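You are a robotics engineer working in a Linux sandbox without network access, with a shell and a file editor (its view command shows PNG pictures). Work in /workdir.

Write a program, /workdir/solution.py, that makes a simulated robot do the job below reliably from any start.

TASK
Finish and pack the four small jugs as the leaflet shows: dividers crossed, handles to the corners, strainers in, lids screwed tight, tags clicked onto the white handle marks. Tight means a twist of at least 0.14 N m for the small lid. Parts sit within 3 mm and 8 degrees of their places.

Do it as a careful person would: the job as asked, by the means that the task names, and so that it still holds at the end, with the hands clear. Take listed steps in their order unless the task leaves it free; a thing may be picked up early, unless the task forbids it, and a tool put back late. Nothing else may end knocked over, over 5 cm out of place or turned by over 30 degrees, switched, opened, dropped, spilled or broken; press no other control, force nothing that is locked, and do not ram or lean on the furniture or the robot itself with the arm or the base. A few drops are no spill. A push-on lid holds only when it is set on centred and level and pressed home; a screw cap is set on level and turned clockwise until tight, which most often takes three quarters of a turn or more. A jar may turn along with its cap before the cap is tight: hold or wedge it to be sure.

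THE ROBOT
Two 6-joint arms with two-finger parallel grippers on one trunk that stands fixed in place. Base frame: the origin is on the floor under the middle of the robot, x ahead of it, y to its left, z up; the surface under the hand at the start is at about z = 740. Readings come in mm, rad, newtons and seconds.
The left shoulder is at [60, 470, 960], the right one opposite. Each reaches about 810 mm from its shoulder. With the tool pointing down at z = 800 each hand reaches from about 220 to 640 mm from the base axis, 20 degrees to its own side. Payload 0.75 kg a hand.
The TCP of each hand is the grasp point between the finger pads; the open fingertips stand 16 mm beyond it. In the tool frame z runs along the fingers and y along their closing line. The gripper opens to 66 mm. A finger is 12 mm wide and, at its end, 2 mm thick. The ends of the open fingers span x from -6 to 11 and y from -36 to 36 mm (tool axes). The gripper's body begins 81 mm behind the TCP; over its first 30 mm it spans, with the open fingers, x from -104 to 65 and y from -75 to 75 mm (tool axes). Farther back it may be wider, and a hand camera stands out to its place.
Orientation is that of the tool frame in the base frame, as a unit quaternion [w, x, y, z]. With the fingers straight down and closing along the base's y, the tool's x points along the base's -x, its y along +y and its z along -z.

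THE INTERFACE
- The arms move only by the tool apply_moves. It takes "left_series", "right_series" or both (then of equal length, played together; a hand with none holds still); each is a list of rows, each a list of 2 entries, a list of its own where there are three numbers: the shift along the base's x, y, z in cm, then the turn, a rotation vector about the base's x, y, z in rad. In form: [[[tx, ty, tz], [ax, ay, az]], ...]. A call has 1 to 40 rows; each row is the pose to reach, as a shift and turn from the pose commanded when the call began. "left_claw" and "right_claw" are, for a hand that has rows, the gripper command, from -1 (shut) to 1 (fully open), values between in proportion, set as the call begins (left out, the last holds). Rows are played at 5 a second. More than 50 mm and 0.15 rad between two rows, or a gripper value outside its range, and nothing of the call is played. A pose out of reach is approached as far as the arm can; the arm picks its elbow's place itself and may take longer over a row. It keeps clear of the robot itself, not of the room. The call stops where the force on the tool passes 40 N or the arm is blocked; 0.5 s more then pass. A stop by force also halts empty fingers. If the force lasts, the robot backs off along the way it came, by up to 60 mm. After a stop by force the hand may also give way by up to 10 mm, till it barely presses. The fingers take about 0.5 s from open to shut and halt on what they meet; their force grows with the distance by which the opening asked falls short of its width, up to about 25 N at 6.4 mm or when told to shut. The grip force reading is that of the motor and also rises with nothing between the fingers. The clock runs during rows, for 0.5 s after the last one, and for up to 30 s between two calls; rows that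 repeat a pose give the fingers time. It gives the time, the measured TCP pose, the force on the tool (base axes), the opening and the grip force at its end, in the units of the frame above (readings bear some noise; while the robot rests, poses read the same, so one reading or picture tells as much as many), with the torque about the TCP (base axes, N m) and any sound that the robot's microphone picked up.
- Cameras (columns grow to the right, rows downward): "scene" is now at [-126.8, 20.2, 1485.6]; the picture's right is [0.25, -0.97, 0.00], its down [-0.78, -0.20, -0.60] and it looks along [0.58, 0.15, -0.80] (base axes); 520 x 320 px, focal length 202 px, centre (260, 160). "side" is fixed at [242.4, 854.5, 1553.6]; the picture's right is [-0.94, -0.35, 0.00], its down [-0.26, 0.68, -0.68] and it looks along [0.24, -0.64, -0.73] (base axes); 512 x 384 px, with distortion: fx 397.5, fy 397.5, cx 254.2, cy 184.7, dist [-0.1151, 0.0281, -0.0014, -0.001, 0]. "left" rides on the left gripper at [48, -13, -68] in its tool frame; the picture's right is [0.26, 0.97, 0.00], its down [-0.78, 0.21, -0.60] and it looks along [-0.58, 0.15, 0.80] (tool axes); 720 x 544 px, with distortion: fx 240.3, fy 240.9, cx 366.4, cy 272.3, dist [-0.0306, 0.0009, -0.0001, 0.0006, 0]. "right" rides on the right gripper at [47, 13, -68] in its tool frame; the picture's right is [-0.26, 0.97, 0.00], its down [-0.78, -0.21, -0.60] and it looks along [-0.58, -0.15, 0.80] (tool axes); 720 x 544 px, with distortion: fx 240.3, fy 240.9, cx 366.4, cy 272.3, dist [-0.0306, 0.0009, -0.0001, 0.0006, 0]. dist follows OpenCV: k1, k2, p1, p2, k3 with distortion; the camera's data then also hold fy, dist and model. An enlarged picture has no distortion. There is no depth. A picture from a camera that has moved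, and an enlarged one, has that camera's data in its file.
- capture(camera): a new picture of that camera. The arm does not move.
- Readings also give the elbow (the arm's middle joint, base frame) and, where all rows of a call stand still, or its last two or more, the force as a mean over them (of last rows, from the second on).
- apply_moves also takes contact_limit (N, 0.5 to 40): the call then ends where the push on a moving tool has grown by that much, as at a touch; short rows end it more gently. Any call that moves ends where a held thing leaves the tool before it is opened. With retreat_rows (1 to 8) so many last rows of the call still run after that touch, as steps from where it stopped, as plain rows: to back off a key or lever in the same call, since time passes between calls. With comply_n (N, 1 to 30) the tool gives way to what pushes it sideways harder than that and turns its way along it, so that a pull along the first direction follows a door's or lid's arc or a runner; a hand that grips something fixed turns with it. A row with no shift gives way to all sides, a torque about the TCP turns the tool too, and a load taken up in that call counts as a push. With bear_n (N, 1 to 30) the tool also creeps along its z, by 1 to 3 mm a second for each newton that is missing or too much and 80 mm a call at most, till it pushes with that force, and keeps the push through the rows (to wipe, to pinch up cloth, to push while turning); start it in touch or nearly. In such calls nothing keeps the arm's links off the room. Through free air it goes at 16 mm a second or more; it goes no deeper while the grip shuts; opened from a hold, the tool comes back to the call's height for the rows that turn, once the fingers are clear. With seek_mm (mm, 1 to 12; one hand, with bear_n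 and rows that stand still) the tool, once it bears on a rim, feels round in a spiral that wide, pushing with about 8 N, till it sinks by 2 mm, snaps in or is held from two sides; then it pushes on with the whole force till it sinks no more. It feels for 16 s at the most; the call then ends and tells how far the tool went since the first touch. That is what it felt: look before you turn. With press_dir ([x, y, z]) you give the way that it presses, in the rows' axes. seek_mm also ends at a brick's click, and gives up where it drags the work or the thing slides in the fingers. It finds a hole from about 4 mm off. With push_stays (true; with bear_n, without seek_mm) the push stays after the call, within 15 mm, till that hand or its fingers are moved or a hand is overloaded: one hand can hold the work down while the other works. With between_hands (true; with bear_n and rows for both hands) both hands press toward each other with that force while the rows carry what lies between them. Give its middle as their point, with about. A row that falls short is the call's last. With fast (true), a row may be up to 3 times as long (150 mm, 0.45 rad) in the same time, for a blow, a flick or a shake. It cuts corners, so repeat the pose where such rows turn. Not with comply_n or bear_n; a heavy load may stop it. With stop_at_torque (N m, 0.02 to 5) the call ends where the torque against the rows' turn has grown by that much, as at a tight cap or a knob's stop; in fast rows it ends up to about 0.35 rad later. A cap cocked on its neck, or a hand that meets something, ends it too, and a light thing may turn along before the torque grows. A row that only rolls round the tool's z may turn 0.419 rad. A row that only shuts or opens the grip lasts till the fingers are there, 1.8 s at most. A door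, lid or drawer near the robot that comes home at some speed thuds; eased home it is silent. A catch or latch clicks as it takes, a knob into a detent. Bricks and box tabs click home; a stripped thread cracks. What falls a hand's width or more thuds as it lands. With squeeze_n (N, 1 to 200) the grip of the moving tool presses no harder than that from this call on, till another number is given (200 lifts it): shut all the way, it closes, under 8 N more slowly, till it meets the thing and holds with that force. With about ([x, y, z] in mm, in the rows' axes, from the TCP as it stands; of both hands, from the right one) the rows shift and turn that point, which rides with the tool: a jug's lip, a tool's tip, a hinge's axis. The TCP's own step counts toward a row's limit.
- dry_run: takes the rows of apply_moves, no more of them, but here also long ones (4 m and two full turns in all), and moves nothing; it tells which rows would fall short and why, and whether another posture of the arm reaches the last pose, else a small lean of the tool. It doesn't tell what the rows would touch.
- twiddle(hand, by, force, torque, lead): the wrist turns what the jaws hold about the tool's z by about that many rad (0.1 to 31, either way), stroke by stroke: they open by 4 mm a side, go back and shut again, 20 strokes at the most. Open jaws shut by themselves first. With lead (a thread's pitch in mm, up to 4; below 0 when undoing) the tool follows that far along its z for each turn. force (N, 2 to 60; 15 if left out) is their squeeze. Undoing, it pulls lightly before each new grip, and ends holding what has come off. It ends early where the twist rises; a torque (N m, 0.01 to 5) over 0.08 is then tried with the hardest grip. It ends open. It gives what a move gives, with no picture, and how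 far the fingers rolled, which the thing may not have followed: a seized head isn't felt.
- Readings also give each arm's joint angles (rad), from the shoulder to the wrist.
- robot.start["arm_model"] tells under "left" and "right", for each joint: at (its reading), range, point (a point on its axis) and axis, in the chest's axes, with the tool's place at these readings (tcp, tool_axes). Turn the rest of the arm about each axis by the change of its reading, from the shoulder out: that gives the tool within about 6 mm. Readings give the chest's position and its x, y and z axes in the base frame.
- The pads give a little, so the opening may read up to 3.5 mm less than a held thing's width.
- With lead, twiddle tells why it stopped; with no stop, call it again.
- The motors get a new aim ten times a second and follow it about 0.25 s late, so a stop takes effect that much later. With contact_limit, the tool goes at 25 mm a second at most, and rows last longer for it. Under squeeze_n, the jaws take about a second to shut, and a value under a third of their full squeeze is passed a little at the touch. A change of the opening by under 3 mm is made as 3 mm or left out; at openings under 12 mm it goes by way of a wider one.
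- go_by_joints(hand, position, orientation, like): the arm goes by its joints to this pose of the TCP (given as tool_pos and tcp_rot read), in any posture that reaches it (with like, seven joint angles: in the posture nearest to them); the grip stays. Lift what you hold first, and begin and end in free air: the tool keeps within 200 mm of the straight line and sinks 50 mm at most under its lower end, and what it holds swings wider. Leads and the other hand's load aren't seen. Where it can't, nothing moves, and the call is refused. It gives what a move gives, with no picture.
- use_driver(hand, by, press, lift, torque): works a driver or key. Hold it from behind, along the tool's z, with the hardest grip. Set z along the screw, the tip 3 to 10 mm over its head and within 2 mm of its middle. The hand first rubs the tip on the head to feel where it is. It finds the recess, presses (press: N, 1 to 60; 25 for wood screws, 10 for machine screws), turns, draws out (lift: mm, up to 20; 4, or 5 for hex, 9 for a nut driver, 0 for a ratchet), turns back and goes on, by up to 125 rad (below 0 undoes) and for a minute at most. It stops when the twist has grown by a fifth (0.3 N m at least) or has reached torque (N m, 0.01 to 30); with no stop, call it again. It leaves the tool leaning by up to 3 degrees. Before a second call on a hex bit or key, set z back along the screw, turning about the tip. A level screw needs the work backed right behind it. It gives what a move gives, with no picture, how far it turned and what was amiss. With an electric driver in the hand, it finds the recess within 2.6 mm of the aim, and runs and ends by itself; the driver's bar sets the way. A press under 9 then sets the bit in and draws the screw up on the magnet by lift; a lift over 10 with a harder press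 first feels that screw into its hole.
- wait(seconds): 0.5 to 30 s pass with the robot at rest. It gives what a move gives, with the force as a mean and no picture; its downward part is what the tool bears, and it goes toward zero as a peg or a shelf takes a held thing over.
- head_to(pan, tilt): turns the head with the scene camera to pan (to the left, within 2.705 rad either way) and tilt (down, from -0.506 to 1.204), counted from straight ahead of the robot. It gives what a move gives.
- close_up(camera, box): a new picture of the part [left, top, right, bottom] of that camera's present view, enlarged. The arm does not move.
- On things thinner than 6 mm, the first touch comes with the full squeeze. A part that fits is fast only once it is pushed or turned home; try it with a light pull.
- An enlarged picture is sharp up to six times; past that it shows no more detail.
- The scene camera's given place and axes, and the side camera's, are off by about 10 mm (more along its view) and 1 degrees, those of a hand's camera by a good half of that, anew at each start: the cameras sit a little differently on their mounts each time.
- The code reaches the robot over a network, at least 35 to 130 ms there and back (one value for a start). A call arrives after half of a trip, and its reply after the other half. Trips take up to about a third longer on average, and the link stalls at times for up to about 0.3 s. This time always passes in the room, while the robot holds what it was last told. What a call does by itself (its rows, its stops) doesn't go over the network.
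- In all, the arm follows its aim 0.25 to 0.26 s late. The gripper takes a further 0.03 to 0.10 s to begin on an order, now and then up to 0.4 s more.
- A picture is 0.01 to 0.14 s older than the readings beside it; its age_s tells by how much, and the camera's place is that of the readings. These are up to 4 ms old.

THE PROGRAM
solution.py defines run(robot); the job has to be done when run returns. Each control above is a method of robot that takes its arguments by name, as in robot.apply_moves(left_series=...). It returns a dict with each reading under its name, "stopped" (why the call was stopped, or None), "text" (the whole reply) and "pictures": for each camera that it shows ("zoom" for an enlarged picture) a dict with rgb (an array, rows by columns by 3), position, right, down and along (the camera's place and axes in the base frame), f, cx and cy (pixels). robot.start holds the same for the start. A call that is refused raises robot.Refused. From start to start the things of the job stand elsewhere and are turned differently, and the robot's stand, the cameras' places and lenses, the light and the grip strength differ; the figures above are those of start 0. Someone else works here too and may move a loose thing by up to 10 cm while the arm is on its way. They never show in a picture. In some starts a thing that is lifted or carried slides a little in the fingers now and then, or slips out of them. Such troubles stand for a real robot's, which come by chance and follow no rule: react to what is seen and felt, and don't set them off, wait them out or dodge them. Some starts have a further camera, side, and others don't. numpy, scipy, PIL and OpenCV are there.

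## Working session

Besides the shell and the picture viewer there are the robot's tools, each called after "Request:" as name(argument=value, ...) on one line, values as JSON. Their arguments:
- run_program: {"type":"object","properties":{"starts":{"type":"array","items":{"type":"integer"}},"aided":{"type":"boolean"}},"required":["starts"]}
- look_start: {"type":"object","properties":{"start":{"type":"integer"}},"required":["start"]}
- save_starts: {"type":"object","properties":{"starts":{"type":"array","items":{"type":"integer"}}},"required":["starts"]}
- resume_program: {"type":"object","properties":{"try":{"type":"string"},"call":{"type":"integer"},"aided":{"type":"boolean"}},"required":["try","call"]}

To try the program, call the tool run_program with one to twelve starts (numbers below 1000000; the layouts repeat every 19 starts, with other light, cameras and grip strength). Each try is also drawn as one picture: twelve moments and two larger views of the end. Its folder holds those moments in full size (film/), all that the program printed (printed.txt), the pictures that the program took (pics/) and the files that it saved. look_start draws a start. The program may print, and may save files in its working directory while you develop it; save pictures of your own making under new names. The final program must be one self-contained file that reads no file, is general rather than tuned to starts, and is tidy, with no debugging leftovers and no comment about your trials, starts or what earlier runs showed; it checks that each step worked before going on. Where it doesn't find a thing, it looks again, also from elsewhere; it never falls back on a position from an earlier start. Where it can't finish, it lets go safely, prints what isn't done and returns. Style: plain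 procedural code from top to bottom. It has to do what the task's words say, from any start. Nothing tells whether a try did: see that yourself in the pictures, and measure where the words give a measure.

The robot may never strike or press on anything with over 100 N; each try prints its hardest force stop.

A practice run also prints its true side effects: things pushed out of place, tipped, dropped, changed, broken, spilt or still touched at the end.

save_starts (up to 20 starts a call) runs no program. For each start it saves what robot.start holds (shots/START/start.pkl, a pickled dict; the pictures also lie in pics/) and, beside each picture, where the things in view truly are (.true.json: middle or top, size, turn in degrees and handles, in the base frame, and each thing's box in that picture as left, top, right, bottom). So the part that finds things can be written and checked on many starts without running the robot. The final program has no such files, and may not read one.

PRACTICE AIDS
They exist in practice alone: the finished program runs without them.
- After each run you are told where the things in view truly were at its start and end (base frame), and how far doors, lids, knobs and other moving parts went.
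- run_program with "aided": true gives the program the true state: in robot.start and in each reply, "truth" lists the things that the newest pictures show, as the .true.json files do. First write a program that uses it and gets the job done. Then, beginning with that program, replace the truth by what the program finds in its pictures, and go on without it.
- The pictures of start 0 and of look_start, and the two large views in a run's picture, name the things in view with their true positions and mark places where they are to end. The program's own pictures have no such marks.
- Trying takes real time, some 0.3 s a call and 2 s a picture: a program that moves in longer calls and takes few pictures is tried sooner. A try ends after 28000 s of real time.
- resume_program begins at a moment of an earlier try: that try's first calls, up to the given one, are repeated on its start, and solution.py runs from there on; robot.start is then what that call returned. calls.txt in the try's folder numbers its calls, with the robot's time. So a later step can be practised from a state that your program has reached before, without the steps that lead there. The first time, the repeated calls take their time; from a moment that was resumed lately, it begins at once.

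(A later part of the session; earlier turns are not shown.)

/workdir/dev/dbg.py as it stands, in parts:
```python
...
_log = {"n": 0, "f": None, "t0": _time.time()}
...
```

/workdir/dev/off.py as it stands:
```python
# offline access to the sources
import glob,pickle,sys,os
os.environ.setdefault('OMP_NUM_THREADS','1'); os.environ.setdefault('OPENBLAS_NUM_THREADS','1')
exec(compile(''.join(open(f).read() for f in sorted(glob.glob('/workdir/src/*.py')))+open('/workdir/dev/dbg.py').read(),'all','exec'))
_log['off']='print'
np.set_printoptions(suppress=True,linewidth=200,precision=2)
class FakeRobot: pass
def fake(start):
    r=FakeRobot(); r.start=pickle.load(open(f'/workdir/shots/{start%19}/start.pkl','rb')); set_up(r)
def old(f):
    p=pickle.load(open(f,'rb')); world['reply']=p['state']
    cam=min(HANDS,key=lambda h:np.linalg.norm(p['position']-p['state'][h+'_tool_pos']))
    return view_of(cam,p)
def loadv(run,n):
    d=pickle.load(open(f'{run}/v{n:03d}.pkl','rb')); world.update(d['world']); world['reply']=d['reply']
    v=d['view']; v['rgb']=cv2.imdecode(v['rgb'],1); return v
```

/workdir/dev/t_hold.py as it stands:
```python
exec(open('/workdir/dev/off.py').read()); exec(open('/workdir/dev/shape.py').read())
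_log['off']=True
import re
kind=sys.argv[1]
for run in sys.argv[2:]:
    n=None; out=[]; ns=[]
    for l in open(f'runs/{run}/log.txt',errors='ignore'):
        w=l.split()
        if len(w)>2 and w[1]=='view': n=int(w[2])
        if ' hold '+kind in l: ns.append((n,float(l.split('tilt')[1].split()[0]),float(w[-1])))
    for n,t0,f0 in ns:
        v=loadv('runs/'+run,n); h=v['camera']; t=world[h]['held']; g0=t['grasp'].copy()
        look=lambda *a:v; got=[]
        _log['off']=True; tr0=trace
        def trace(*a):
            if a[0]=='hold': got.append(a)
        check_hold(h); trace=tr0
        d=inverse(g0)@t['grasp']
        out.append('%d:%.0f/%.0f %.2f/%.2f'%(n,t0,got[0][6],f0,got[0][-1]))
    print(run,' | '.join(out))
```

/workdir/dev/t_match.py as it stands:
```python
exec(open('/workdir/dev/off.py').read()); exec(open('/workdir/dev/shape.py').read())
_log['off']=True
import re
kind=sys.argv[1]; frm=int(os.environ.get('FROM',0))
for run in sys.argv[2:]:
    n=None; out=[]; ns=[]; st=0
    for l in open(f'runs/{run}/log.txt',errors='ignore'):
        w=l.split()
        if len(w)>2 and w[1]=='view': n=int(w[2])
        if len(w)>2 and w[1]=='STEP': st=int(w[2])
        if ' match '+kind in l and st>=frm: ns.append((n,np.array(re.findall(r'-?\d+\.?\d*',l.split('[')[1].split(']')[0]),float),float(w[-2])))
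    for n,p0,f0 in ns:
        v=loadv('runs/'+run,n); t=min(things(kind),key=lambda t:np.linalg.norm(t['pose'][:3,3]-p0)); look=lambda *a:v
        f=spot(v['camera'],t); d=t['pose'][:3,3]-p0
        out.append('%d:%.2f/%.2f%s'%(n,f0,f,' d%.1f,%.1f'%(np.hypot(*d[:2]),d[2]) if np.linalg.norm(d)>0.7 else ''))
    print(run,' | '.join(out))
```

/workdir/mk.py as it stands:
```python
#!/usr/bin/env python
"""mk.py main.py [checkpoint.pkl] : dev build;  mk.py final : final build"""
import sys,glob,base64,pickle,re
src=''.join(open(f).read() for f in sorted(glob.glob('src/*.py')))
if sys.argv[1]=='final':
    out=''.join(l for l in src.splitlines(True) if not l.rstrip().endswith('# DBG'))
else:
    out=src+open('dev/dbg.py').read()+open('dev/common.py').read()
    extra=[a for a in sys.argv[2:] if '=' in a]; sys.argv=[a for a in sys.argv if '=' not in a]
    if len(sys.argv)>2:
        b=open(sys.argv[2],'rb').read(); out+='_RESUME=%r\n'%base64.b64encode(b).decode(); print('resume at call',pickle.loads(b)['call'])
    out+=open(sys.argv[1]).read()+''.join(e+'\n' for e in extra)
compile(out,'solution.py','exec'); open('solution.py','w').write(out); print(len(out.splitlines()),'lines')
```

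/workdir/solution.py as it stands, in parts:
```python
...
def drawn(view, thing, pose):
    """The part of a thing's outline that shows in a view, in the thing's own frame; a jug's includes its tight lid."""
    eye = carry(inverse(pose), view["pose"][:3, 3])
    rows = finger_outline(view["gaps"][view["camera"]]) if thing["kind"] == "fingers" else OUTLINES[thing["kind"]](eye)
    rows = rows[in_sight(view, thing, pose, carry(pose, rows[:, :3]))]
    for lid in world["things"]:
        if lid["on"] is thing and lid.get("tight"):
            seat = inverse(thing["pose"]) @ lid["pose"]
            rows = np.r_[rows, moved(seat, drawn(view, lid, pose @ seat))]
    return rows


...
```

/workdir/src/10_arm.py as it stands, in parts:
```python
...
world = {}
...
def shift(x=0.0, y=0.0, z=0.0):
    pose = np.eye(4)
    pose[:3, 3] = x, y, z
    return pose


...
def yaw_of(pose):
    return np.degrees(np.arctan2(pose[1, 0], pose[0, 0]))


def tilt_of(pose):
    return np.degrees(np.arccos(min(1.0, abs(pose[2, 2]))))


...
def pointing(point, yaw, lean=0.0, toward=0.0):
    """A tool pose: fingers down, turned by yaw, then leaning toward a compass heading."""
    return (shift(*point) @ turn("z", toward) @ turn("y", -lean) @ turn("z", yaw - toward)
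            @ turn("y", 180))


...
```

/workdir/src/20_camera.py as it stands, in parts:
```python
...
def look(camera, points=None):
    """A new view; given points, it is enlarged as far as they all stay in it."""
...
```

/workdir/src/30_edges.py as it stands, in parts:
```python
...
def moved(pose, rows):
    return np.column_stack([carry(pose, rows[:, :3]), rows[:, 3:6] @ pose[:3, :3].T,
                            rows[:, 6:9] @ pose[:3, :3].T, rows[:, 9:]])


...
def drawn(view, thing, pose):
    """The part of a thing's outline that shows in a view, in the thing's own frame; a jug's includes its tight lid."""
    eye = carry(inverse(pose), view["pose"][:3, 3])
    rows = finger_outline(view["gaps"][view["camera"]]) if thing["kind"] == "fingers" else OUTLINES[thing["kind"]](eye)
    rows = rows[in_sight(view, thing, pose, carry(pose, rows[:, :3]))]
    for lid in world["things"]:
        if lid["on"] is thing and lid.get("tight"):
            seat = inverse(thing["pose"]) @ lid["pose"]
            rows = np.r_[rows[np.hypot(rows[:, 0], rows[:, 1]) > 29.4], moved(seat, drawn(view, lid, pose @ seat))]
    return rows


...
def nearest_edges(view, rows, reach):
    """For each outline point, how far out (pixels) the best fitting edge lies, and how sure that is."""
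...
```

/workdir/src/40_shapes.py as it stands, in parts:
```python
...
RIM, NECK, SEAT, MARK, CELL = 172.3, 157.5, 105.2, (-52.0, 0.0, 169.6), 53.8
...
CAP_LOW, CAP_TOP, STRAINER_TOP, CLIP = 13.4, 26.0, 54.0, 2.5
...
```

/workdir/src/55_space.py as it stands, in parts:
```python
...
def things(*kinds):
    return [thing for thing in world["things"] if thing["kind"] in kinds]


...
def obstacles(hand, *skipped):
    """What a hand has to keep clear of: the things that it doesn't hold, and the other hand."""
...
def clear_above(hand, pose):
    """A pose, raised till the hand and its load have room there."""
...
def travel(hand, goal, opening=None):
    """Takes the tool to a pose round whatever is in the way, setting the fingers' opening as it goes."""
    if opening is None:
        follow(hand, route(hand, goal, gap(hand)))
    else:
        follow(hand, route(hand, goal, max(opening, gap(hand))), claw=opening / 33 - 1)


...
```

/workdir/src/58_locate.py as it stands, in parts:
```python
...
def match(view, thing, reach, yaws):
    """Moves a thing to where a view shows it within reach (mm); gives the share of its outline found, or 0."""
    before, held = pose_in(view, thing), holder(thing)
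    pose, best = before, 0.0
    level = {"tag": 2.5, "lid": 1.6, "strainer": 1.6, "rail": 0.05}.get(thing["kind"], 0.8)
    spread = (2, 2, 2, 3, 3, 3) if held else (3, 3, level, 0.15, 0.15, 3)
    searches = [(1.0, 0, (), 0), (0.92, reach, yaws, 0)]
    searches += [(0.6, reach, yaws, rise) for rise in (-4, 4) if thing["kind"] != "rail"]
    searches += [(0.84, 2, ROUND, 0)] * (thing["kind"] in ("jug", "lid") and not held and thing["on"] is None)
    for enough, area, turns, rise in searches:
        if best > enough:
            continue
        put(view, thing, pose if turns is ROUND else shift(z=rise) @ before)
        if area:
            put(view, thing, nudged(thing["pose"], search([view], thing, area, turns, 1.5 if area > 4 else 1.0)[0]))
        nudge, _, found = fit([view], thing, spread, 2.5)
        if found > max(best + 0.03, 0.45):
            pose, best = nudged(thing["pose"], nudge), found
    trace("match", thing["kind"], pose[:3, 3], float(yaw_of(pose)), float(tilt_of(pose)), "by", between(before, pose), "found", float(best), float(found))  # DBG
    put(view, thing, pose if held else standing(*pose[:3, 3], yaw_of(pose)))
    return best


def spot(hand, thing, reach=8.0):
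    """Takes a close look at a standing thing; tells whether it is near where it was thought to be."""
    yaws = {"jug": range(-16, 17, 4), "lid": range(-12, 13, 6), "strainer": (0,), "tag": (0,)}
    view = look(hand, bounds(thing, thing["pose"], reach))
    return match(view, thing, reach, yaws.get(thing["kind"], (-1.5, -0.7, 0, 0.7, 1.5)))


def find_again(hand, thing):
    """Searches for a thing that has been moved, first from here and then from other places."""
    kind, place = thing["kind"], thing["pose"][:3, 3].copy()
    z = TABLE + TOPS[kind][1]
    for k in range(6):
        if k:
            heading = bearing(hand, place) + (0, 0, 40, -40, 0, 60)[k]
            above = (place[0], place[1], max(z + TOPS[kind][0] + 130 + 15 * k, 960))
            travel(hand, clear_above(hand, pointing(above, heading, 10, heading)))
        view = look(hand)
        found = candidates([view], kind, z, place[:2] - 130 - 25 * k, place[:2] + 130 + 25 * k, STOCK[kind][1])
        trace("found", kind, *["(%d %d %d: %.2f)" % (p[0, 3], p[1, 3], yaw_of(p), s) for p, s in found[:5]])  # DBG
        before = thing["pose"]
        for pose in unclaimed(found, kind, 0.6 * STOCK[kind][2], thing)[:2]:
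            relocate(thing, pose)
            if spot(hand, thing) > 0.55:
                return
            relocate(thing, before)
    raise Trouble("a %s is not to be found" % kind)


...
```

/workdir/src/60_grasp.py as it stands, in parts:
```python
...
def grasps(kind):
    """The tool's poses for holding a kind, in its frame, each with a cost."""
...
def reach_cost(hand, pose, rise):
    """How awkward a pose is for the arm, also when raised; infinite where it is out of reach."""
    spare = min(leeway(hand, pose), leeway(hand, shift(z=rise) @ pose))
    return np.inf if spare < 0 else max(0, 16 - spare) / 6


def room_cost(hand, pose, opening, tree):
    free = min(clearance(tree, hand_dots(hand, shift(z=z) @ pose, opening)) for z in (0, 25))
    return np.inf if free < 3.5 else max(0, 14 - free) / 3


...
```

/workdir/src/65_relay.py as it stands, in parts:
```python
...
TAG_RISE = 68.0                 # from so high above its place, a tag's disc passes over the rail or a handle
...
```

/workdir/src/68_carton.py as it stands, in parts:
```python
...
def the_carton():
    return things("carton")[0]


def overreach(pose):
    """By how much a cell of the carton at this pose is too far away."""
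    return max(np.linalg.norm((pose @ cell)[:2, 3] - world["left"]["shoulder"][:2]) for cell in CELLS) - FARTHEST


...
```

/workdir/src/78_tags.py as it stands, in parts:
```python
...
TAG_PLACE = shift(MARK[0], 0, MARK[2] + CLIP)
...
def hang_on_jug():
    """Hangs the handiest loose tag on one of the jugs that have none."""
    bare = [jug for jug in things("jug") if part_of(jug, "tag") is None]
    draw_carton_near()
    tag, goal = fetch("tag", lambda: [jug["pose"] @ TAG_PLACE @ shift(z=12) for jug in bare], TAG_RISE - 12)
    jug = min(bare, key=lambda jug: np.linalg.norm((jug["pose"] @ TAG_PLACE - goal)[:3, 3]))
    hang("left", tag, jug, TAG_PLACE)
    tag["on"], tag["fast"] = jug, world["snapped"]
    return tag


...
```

```bash
cd /workdir && python - <<'E'
p='src/30_edges.py'; s=open(p).read()
s=s.replace('''rows[np.hypot(rows[:, 0], rows[:, 1]) > 29.4], moved(seat''','''rows, moved(seat''')
open(p,'w').write(s)
E
cat > /tmp/t.py <<'E'
exec(open('/workdir/dev/off.py').read()); _log['off']=True
for run,n in (('053_start2',235),('053_start16',253),('053_start1',230),('053_start17',258)):
    v=loadv('runs/'+run,n); t=min((t for t in things('tag') if t['on'] is None),key=lambda t:t['pose'][0,3]); print(run,t['pose'][:3,3],round(yaw_of(t['pose'])),round(overreach(the_carton()['pose'])))
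    tree=obstacles('left',t)
    for j in things('jug'):
        goal=j['pose']@TAG_PLACE@shift(z=12); s=''
        for k,(g,c) in enumerate(grasps('tag')):
            a=reach_cost('left',t['pose']@g,35); b=reach_cost('left',goal@g,56); r=room_cost('left',goal@g,29,tree)
            if b+r<np.inf: s+=' f%d l%d: %.1f+%.1f+%.1f v%d |'%(k//7,(0,8,-8,16,-16,24,32)[k%7],c+a,b,r,np.degrees(np.arccos(-(goal@g@world['left']['mount'])[2,2])))
        print('  ',j['pose'][:2,3].round(),s)
E
python /tmp/t.py
```

```text
053_start2 [456.06  -6.12 806.69] 91 -17
   [417. 288.]  f0 l0: inf+0.0+3.0 v36 | f0 l8: inf+0.0+3.1 v44 | f0 l-8: inf+0.0+3.1 v28 | f0 l16: inf+0.0+3.2 v51 | f0 l-16: 2.4+0.0+3.2 v21 | f0 l24: inf+0.0+3.2 v59 | f0 l32: inf+0.0+3.2 v67 | f1 l0: inf+0.8+3.0 v36 | f1 l8: inf+1.2+3.1 v44 | f1 l-8: inf+0.3+3.1 v28 | f1 l16: 2.7+1.5+3.2 v51 | f1 l-16: inf+0.0+3.2 v21 | f1 l24: 2.6+1.7+3.2 v59 | f1 l32: 3.2+1.8+3.2 v67 |
   [520. 176.]  f0 l-16: 2.4+1.7+2.1 v21 | f1 l16: 2.7+0.6+2.1 v51 | f1 l24: 2.6+0.0+2.0 v59 | f1 l32: 3.2+0.0+2.0 v67 |
   [523. 282.]  f0 l0: inf+0.0+3.0 v36 | f0 l8: inf+0.9+3.1 v44 | f0 l-8: inf+0.0+3.1 v28 | f0 l-16: 2.4+0.0+3.2 v21 | f1 l0: inf+0.0+3.0 v36 | f1 l8: inf+0.0+3.1 v44 | f1 l-8: inf+1.4+3.1 v28 | f1 l16: 2.7+0.0+3.2 v51 | f1 l24: 2.6+0.0+3.2 v59 | f1 l32: 3.2+0.0+3.2 v67 |
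   [412. 183.]  f0 l0: inf+0.0+3.0 v36 | f0 l8: inf+0.0+3.1 v44 | f0 l-8: inf+0.0+3.1 v28 | f0 l16: inf+0.0+3.2 v51 | f0 l-16: 2.4+0.0+3.2 v21 | f0 l24: inf+0.0+3.2 v59 | f0 l32: inf+0.0+3.2 v67 | f1 l0: inf+0.0+3.0 v36 | f1 l8: inf+0.0+3.1 v44 | f1 l-8: inf+0.0+3.1 v28 | f1 l16: 2.7+0.0+3.2 v51 | f1 l-16: inf+0.0+3.2 v21 | f1 l24: 2.6+0.0+3.2 v59 | f1 l32: 3.2+0.0+3.2 v67 |
053_start16 [469.08 -11.38 808.11] 90 -18
   [411. 286.]  f0 l0: inf+0.0+3.0 v37 | f0 l8: inf+0.0+3.1 v45 | f0 l-8: inf+0.0+3.1 v29 | f0 l16: inf+0.0+3.2 v52 | f0 l-16: 3.2+0.0+3.2 v22 | f0 l24: inf+0.0+3.2 v60 | f0 l32: inf+0.0+3.2 v68 | f1 l0: inf+0.6+3.0 v37 | f1 l8: inf+1.0+3.1 v45 | f1 l-8: inf+0.0+3.1 v29 | f1 l16: 3.6+1.3+3.2 v52 | f1 l-16: inf+0.0+3.2 v22 | f1 l24: 3.2+1.5+3.2 v60 | f1 l32: 3.5+1.6+3.2 v68 |
   [519. 282.]  f0 l0: inf+0.0+2.1 v37 | f0 l8: inf+0.0+2.1 v45 | f0 l-8: inf+0.0+2.0 v29 | f0 l16: inf+1.7+2.1 v52 | f0 l-16: 3.2+0.0+2.0 v22 | f1 l0: inf+0.0+1.9 v37 | f1 l8: inf+0.0+1.9 v45 | f1 l-8: inf+0.3+1.7 v29 | f1 l16: 3.6+0.0+2.0 v52 | f1 l-16: inf+2.3+1.7 v22 | f1 l24: 3.2+0.0+1.9 v60 | f1 l32: 3.5+0.0+1.8 v68 |
   [515. 177.]  f0 l-16: 3.2+2.4+3.2 v22 | f1 l16: 3.6+0.0+3.2 v52 | f1 l24: 3.2+0.0+3.2 v60 | f1 l32: 3.5+0.0+3.2 v68 |
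   [410. 178.]  f0 l0: inf+0.0+3.0 v37 | f0 l8: inf+0.0+3.1 v45 | f0 l-8: inf+0.0+3.1 v29 | f0 l16: inf+0.0+3.2 v52 | f0 l-16: 3.2+0.0+3.2 v22 | f0 l24: inf+0.0+3.2 v60 | f0 l32: inf+0.0+3.2 v68 | f1 l0: inf+0.0+3.0 v37 | f1 l8: inf+0.0+3.1 v45 | f1 l-8: inf+0.0+3.1 v29 | f1 l16: 3.6+0.0+3.2 v52 | f1 l-16: inf+0.0+3.2 v22 | f1 l24: 3.2+0.0+3.2 v60 | f1 l32: 3.5+0.0+3.2 v68 |
053_start1 [463.83 -10.27 808.34] 90 -15
   [518. 278.]  f0 l0: inf+0.0+3.0 v36 | f0 l8: inf+0.0+3.1 v44 | f0 l-8: inf+0.0+3.1 v28 | f0 l16: inf+1.2+3.2 v52 | f0 l-16: 2.9+0.0+3.2 v21 | f1 l0: inf+0.0+3.0 v36 | f1 l8: inf+0.0+3.1 v44 | f1 l-8: inf+0.0+3.1 v28 | f1 l16: 3.2+0.0+3.2 v52 | f1 l-16: inf+1.6+3.2 v21 | f1 l24: 3.0+0.0+3.2 v60 | f1 l32: 3.3+0.0+3.2 v67 |
   [519. 174.]  f0 l-16: 2.9+2.3+1.9 v21 | f1 l16: 3.2+0.6+1.9 v52 | f1 l24: 3.0+0.0+1.8 v60 | f1 l32: 3.3+0.0+1.8 v67 |
   [411. 173.]  f0 l0: inf+0.0+3.0 v36 | f0 l8: inf+0.0+3.1 v44 | f0 l-8: inf+0.0+3.1 v28 | f0 l16: inf+0.0+3.2 v52 | f0 l-16: 2.9+0.0+3.2 v21 | f0 l24: inf+0.0+3.2 v60 | f0 l32: inf+0.0+3.2 v67 | f1 l0: inf+0.0+3.0 v36 | f1 l8: inf+0.0+3.1 v44 | f1 l-8: inf+0.0+3.1 v28 | f1 l16: 3.2+0.0+3.2 v52 | f1 l-16: inf+0.0+3.2 v21 | f1 l24: 3.0+0.0+3.2 v60 | f1 l32: 3.3+0.0+3.2 v67 |
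   [414. 279.]  f0 l0: inf+0.0+3.0 v36 | f0 l8: inf+0.0+3.1 v44 | f0 l-8: inf+0.0+3.1 v28 | f0 l16: inf+0.0+3.2 v52 | f0 l-16: 2.9+0.0+3.2 v21 | f0 l24: inf+0.0+3.2 v60 | f0 l32: inf+0.0+3.2 v67 | f1 l0: inf+0.6+3.0 v36 | f1 l8: inf+1.0+3.1 v44 | f1 l-8: inf+0.1+3.1 v28 | f1 l16: 3.2+1.3+3.2 v52 | f1 l-16: inf+0.0+3.2 v21 | f1 l24: 3.0+1.5+3.2 v60 | f1 l32: 3.3+1.6+3.2 v67 |
053_start17 [458.48  -0.6  808.78] 90 -24
   [503. 164.]  f0 l-16: 2.3+2.6+3.2 v21 | f1 l16: 2.5+0.0+3.2 v52 | f1 l24: 2.5+0.0+3.2 v59 | f1 l32: 3.2+0.0+3.2 v67 |
   [504. 272.]  f0 l0: inf+0.0+3.0 v36 | f0 l8: inf+0.0+3.1 v44 | f0 l-8: 3.1+0.0+3.1 v28 | f0 l16: inf+0.0+3.2 v52 | f0 l-16: 2.3+0.0+3.2 v21 | f0 l24: inf+1.1+3.2 v59 | f1 l0: inf+0.0+3.0 v36 | f1 l8: inf+0.0+3.1 v44 | f1 l-8: inf+0.0+3.1 v28 | f1 l16: 2.5+0.0+3.2 v52 | f1 l-16: inf+0.0+3.2 v21 | f1 l24: 2.5+0.0+3.2 v59 | f1 l32: 3.2+0.0+3.2 v67 |
   [396. 165.]  f0 l0: inf+0.0+2.1 v36 | f0 l8: inf+0.0+2.1 v44 | f0 l-8: 3.1+0.0+2.0 v28 | f0 l16: inf+0.0+2.1 v52 | f0 l-16: 2.3+0.0+2.0 v21 | f0 l24: inf+0.0+2.0 v59 | f0 l32: inf+0.0+1.8 v67 | f1 l0: inf+0.0+1.9 v36 | f1 l8: inf+0.0+2.0 v44 | f1 l-8: inf+0.0+1.7 v28 | f1 l16: 2.5+0.0+2.0 v52 | f1 l-16: inf+0.0+1.7 v21 | f1 l24: 2.5+0.0+1.9 v59 | f1 l32: 3.2+0.0+1.9 v67 |
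   [395. 272.]  f0 l0: inf+0.0+3.0 v36 | f0 l8: inf+0.0+3.1 v44 | f0 l-8: 3.1+0.0+3.1 v28 | f0 l16: inf+0.0+3.2 v52 | f0 l-16: 2.3+0.0+3.2 v21 | f0 l24: inf+0.0+3.2 v59 | f0 l32: inf+0.0+3.2 v67 | f1 l0: inf+1.7+3.0 v36 | f1 l8: inf+2.0+3.1 v44 | f1 l-8: inf+1.3+3.1 v28 | f1 l16: 2.5+2.2+3.2 v52 | f1 l-16: inf+0.7+3.2 v21 | f1 l24: 2.5+2.4+3.2 v59 | f1 l32: 3.2+2.5+3.2 v67 |
```

```bash
cd /workdir && cat > dev/hist.py <<'E'
import sys,re,numpy as np,collections
D=collections.defaultdict(list)
for run in sys.argv[1:]:
    st=0;n=0
    for l in open(run+'/log.txt',errors='ignore'):
        w=l.split()
        if len(w)>2 and w[1]=='STEP': st=int(w[2])
        if len(w)>2 and w[1]=='view': n=int(w[2])
        ph=0 if st<5 else 1 if st<9 else 2 if st<13 else 3 if st<17 else 4 if st<21 else 5
        if len(w)>3 and w[1]=='match': D[('match',w[2],ph)].append((float(w[-2]),run[5:],n))
        if len(w)>3 and w[1]=='hold': D[('hold',w[2],ph)].append((float(w[-1]),run[5:],n))
for k in sorted(D):
    x=sorted(D[k]); f=np.array([a[0] for a in x]); print(k,len(x),'zero',int((f==0).sum()),'p5/50',np.percentile(f[f>0],[5,50]).round(2),*['%.2f@%s:%d'%(a[0],a[1].replace('_start','s'),a[2]) for a in [a for a in x if a[0]>0][:3]])
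E
python dev/hist.py runs/053_start{1,7,9,14,16,17,18} runs/054*
```

```text
('hold', 'cross', 0) 22 zero 0 p5/50 [0.72 0.88] 0.72@053s1:36 0.72@053s14:56 0.73@053s17:53
('hold', 'divider', 0) 21 zero 0 p5/50 [0.86 0.93] 0.85@053s9:24 0.86@053s14:44 0.87@053s17:34
('hold', 'jug', 1) 85 zero 0 p5/50 [0.72 0.82] 0.67@053s16:66 0.69@053s7:61 0.71@053s16:67
('hold', 'jug', 3) 21 zero 0 p5/50 [0.62 0.72] 0.61@054s1:127 0.62@053s1:126 0.63@053s17:140
('hold', 'jug', 5) 19 zero 0 p5/50 [0.6  0.69] 0.58@053s9:248 0.60@053s1:242 0.60@053s14:279
('hold', 'lid', 3) 44 zero 0 p5/50 [0.76 0.83] 0.73@053s7:135 0.74@053s1:112 0.76@053s14:130
('hold', 'strainer', 2) 39 zero 0 p5/50 [0.73 0.94] 0.72@053s1:96 0.73@053s14:114 0.73@053s18:84
('hold', 'tag', 4) 87 zero 0 p5/50 [0.5  0.89] 0.43@053s7:197 0.46@053s9:181 0.48@053s7:213
('match', 'carton', 0) 55 zero 0 p5/50 [0.86 1.  ] 0.77@053s9:17 0.84@053s16:32 0.85@053s16:34
('match', 'carton', 1) 85 zero 0 p5/50 [0.94 0.99] 0.90@053s9:76 0.91@053s1:79 0.94@053s14:97
('match', 'carton', 3) 49 zero 0 p5/50 [0.94 0.98] 0.91@053s17:201 0.92@053s9:163 0.94@053s1:180
('match', 'carton', 5) 43 zero 0 p5/50 [0.92 0.96] 0.89@053s1:238 0.92@053s1:243 0.92@053s14:270
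('match', 'cross', 0) 38 zero 0 p5/50 [0.81 0.89] 0.72@053s7:31 0.80@053s18:31 0.81@053s1:35
('match', 'divider', 0) 35 zero 0 p5/50 [0.92 0.95] 0.90@053s7:19 0.92@053s16:46 0.92@053s7:27
('match', 'jug', 1) 92 zero 3 p5/50 [0.75 0.85] 0.71@053s9:51 0.73@053s7:67 0.74@053s9:61
('match', 'jug', 2) 56 zero 0 p5/50 [0.72 0.8 ] 0.68@053s9:101 0.70@053s9:100 0.71@053s9:84
('match', 'jug', 3) 166 zero 0 p5/50 [0.61 0.72] 0.50@053s9:139 0.55@053s9:123 0.55@053s9:127
('match', 'jug', 4) 73 zero 0 p5/50 [0.53 0.68] 0.48@053s16:256 0.50@053s1:187 0.51@053s14:265
('match', 'jug', 5) 81 zero 0 p5/50 [0.54 0.66] 0.49@053s9:254 0.49@053s9:257 0.50@053s9:241
('match', 'lid', 3) 255 zero 0 p5/50 [0.77 0.85] 0.68@053s7:154 0.70@053s7:190 0.72@053s1:116
('match', 'rail', 4) 38 zero 0 p5/50 [0.76 0.94] 0.66@053s16:232 0.74@053s1:209 0.76@053s16:234
('match', 'strainer', 2) 117 zero 0 p5/50 [0.84 0.96] 0.76@053s18:82 0.78@053s18:83 0.79@053s9:87
('match', 'tag', 4) 102 zero 0 p5/50 [0.68 0.86] 0.59@053s7:228 0.62@053s7:244 0.66@053s7:195
```

```bash
cd /workdir && cat > dev/t_rows.py <<'E'
exec(open('/workdir/dev/off.py').read())
_log['off']=True
import collections
D=collections.defaultdict(list); F=[]
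def cat(r):
    x,y,z=r[:3]; R=np.hypot(x,y)
    if z>187: return 'lever end' if x<-36 else 'lever root' if x>2 else 'lever over lid' if x>-29 else 'lever over handle'
    if z>185: return 'lid top'
    if z>172.5 and R>29: return 'lid flank/low'
    if abs(z-MARK[2])<.05 and x<-47: return 'mark'
    if abs(z-167)<.05 and x<-31: return 'handle top'
    if x<-70: return 'handle back'
    if abs(z-RIM)<.05: return 'spout' if R>29.4 else 'rim' if R>25 else 'mouth'
    if abs(z-NECK)<.05 and R<16: return 'neck'
    if R<23: return 'plug'
    if abs(z-132.4)<.05: return 'collar low'
    if z>140: return 'collar flank'
    if abs(z-7)<.05: return 'foot'
    return 'body flank'
for run in sys.argv[1:]:
    n=None; st=0; items=[]
    for l in open(f'runs/{run}/log.txt',errors='ignore'):
        w=l.split()
        if len(w)>2 and w[1]=='view': n=int(w[2])
        if len(w)>2 and w[1]=='STEP': st=int(w[2])
        if ' match jug' in l and int(os.environ.get('FROM',13))<=st<int(os.environ.get('TO',99)): items.append((n,np.array(l.split('[')[1].split(']')[0].split(),float)))
    for n,p0 in items[::2]:
        v=loadv('runs/'+run,n); t=min(things('jug'),key=lambda t:np.linalg.norm(t['pose'][:3,3]-p0)); look=lambda *a:v
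        if os.environ.get('LID','1')=='1' and not any(l['on'] is t and l.get('tight') for l in things('lid')): continue
        F.append(spot('left',t)); loc=drawn(v,t,t['pose']); rows=moved(t['pose'],loc)
        scale=v['focus'][0]/np.median(np.linalg.norm(rows[:,:3]-v['pose'][:3,3],axis=1)); near=max(1.5,.6*scale)
        px,ac,off,sure=nearest_edges(v,rows,near); ok=(sure>.15)&(np.abs(off)<.7*near)
        px,ac,off2,sure2=nearest_edges(v,rows,3*near)
        for r,o,f,s in zip(loc,ok,off2/scale,sure2): D[cat(r)].append((o,f,s))
print(len(F),np.sort(F)[:8].round(2),np.median(F))
for k,x in D.items():
    x=np.array(x); g=x[x[:,2]>.15]; print('%-18s n/view %5.1f found %.2f  wide %.2f off %.2f sd %.2f'%(k,len(x)/len(F),x[:,0].mean(),len(g)/len(x),np.median(g[:,1]) if len(g) else 0,g[:,1].std() if len(g) else 0))
E
python dev/t_rows.py 054_start1 053_start7 053_start9 053_start16 053_start14 053_start17
```

```text
106 [0.49 0.5  0.51 0.51 0.52 0.54 0.55 0.55] 0.6833022065435429
rim                n/view   7.3 found 0.50  wide 0.97 off -0.13 sd 0.66
collar flank       n/view   8.1 found 0.37  wide 0.92 off 0.35 sd 0.72
body flank         n/view  19.7 found 0.87  wide 0.98 off 0.01 sd 0.30
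collar low         n/view   9.6 found 0.70  wide 0.93 off -0.12 sd 0.54
mark               n/view   6.5 found 0.79  wide 0.96 off -0.01 sd 0.42
spout              n/view  13.2 found 0.75  wide 1.00 off -0.01 sd 0.42
handle top         n/view  11.8 found 0.45  wide 0.93 off 0.19 sd 0.73
handle back        n/view   3.1 found 0.53  wide 0.84 off 0.19 sd 0.67
lid top            n/view  33.0 found 0.82  wide 1.00 off 0.03 sd 0.35
lever root         n/view   6.3 found 0.69  wide 0.88 off -0.08 sd 0.45
lever over lid     n/view  23.5 found 0.73  wide 0.96 off -0.09 sd 0.49
lever over handle  n/view   6.0 found 0.38  wide 0.81 off 0.25 sd 0.74
lever end          n/view   9.7 found 0.22  wide 0.65 off 0.57 sd 0.74
lid flank/low      n/view   5.4 found 0.10  wide 0.22 off -0.29 sd 0.70
foot               n/view   5.6 found 0.47  wide 0.77 off 0.10 sd 0.63
```

```bash
cd /workdir && python - <<'E'
p='src/30_edges.py'; s=open(p).read()
s=s.replace('''            rows = np.r_[rows, moved(seat, drawn(view, lid, pose @ seat))]''','''            top = drawn(view, lid, pose @ seat)
            rows = np.r_[rows, moved(seat, top[(top[:, 0] > -30) & (top[:, 2] >= CAP_TOP)])]''')
s=s.replace("a jug's includes its tight lid.","a jug's includes the top of its tight lid.")
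open(p,'w').write(s)
p='src/58_locate.py'; s=open(p).read()
s=s.replace('''        if found > max(best + 0.03, 0.45):''','''        if found > max(best + 0.03, 0.65 if thing["kind"] == "carton" else 0.45):''')
s=s.replace('''            travel(hand, clear_above(hand, pointing(above, heading, 10, heading)))
        view = look(hand)
''','''            travel(hand, clear_above(hand, pointing(over, heading, 10, heading)))
            if k == 1 and spot(hand, thing):
                return
        view = look(hand)
''').replace("            above = (place[0], place[1], max(","            over = (place[0], place[1], max(")
open(p,'w').write(s)
p='src/78_tags.py'; s=open(p).read()
s=s.replace('''for jug in bare], TAG_RISE - 12)''','''for jug in bare], TAG_RISE - 12,
                      lambda grasp: 1.5 * (tilt_of(grasp) > 20))''')
open(p,'w').write(s)
E
python dev/t_rows.py 054_start1 053_start7 053_start9 053_start16 053_start14 053_start17 | head -1; python dev/t_off.py 053_start1 053_start7 053_start9 053_start14 053_start16 053_start17;  FROM=13 TO=17 SEAT0=1 python dev/t_off.py 054_start1
```

```text
106 [0.55 0.55 0.57 0.58 0.59 0.59 0.59 0.6 ] 0.7449743791880173
0 17 mean [-0.21  0.83  0.61  0.71  1.85] sd [0.72 0.51 1.11]
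1 9 mean [-0.9   0.3   0.99  0.71  1.78] sd [1.26 0.32 1.49]
2 9 mean [ 0.33 -0.08  0.25  0.76  1.76] sd [0.8  0.62 0.28]
3 8 mean [-0.5  -0.75  0.43  0.72  2.23] sd [0.58 0.53 0.37]
0 3 mean [-0.27  0.91  0.21  0.78  2.62] sd [0.34 0.34 0.16]
1 2 mean [-0.69 -0.32  0.36  0.78  0.96] sd [0.5  0.56 0.18]
2 2 mean [-0.11 -0.11  0.36  0.8   2.79] sd [0.26 0.42 0.43]
3 1 mean [-0.39  0.04  0.31  0.8   1.26] sd [0. 0. 0.]
```

```bash
cd /workdir
python mk.py dev/full.py '_LIMIT=9000'; df -h /workdir | tail -1
```

```text
2325 lines
/dev/vda        252G  7.8G   74G  10% /
```

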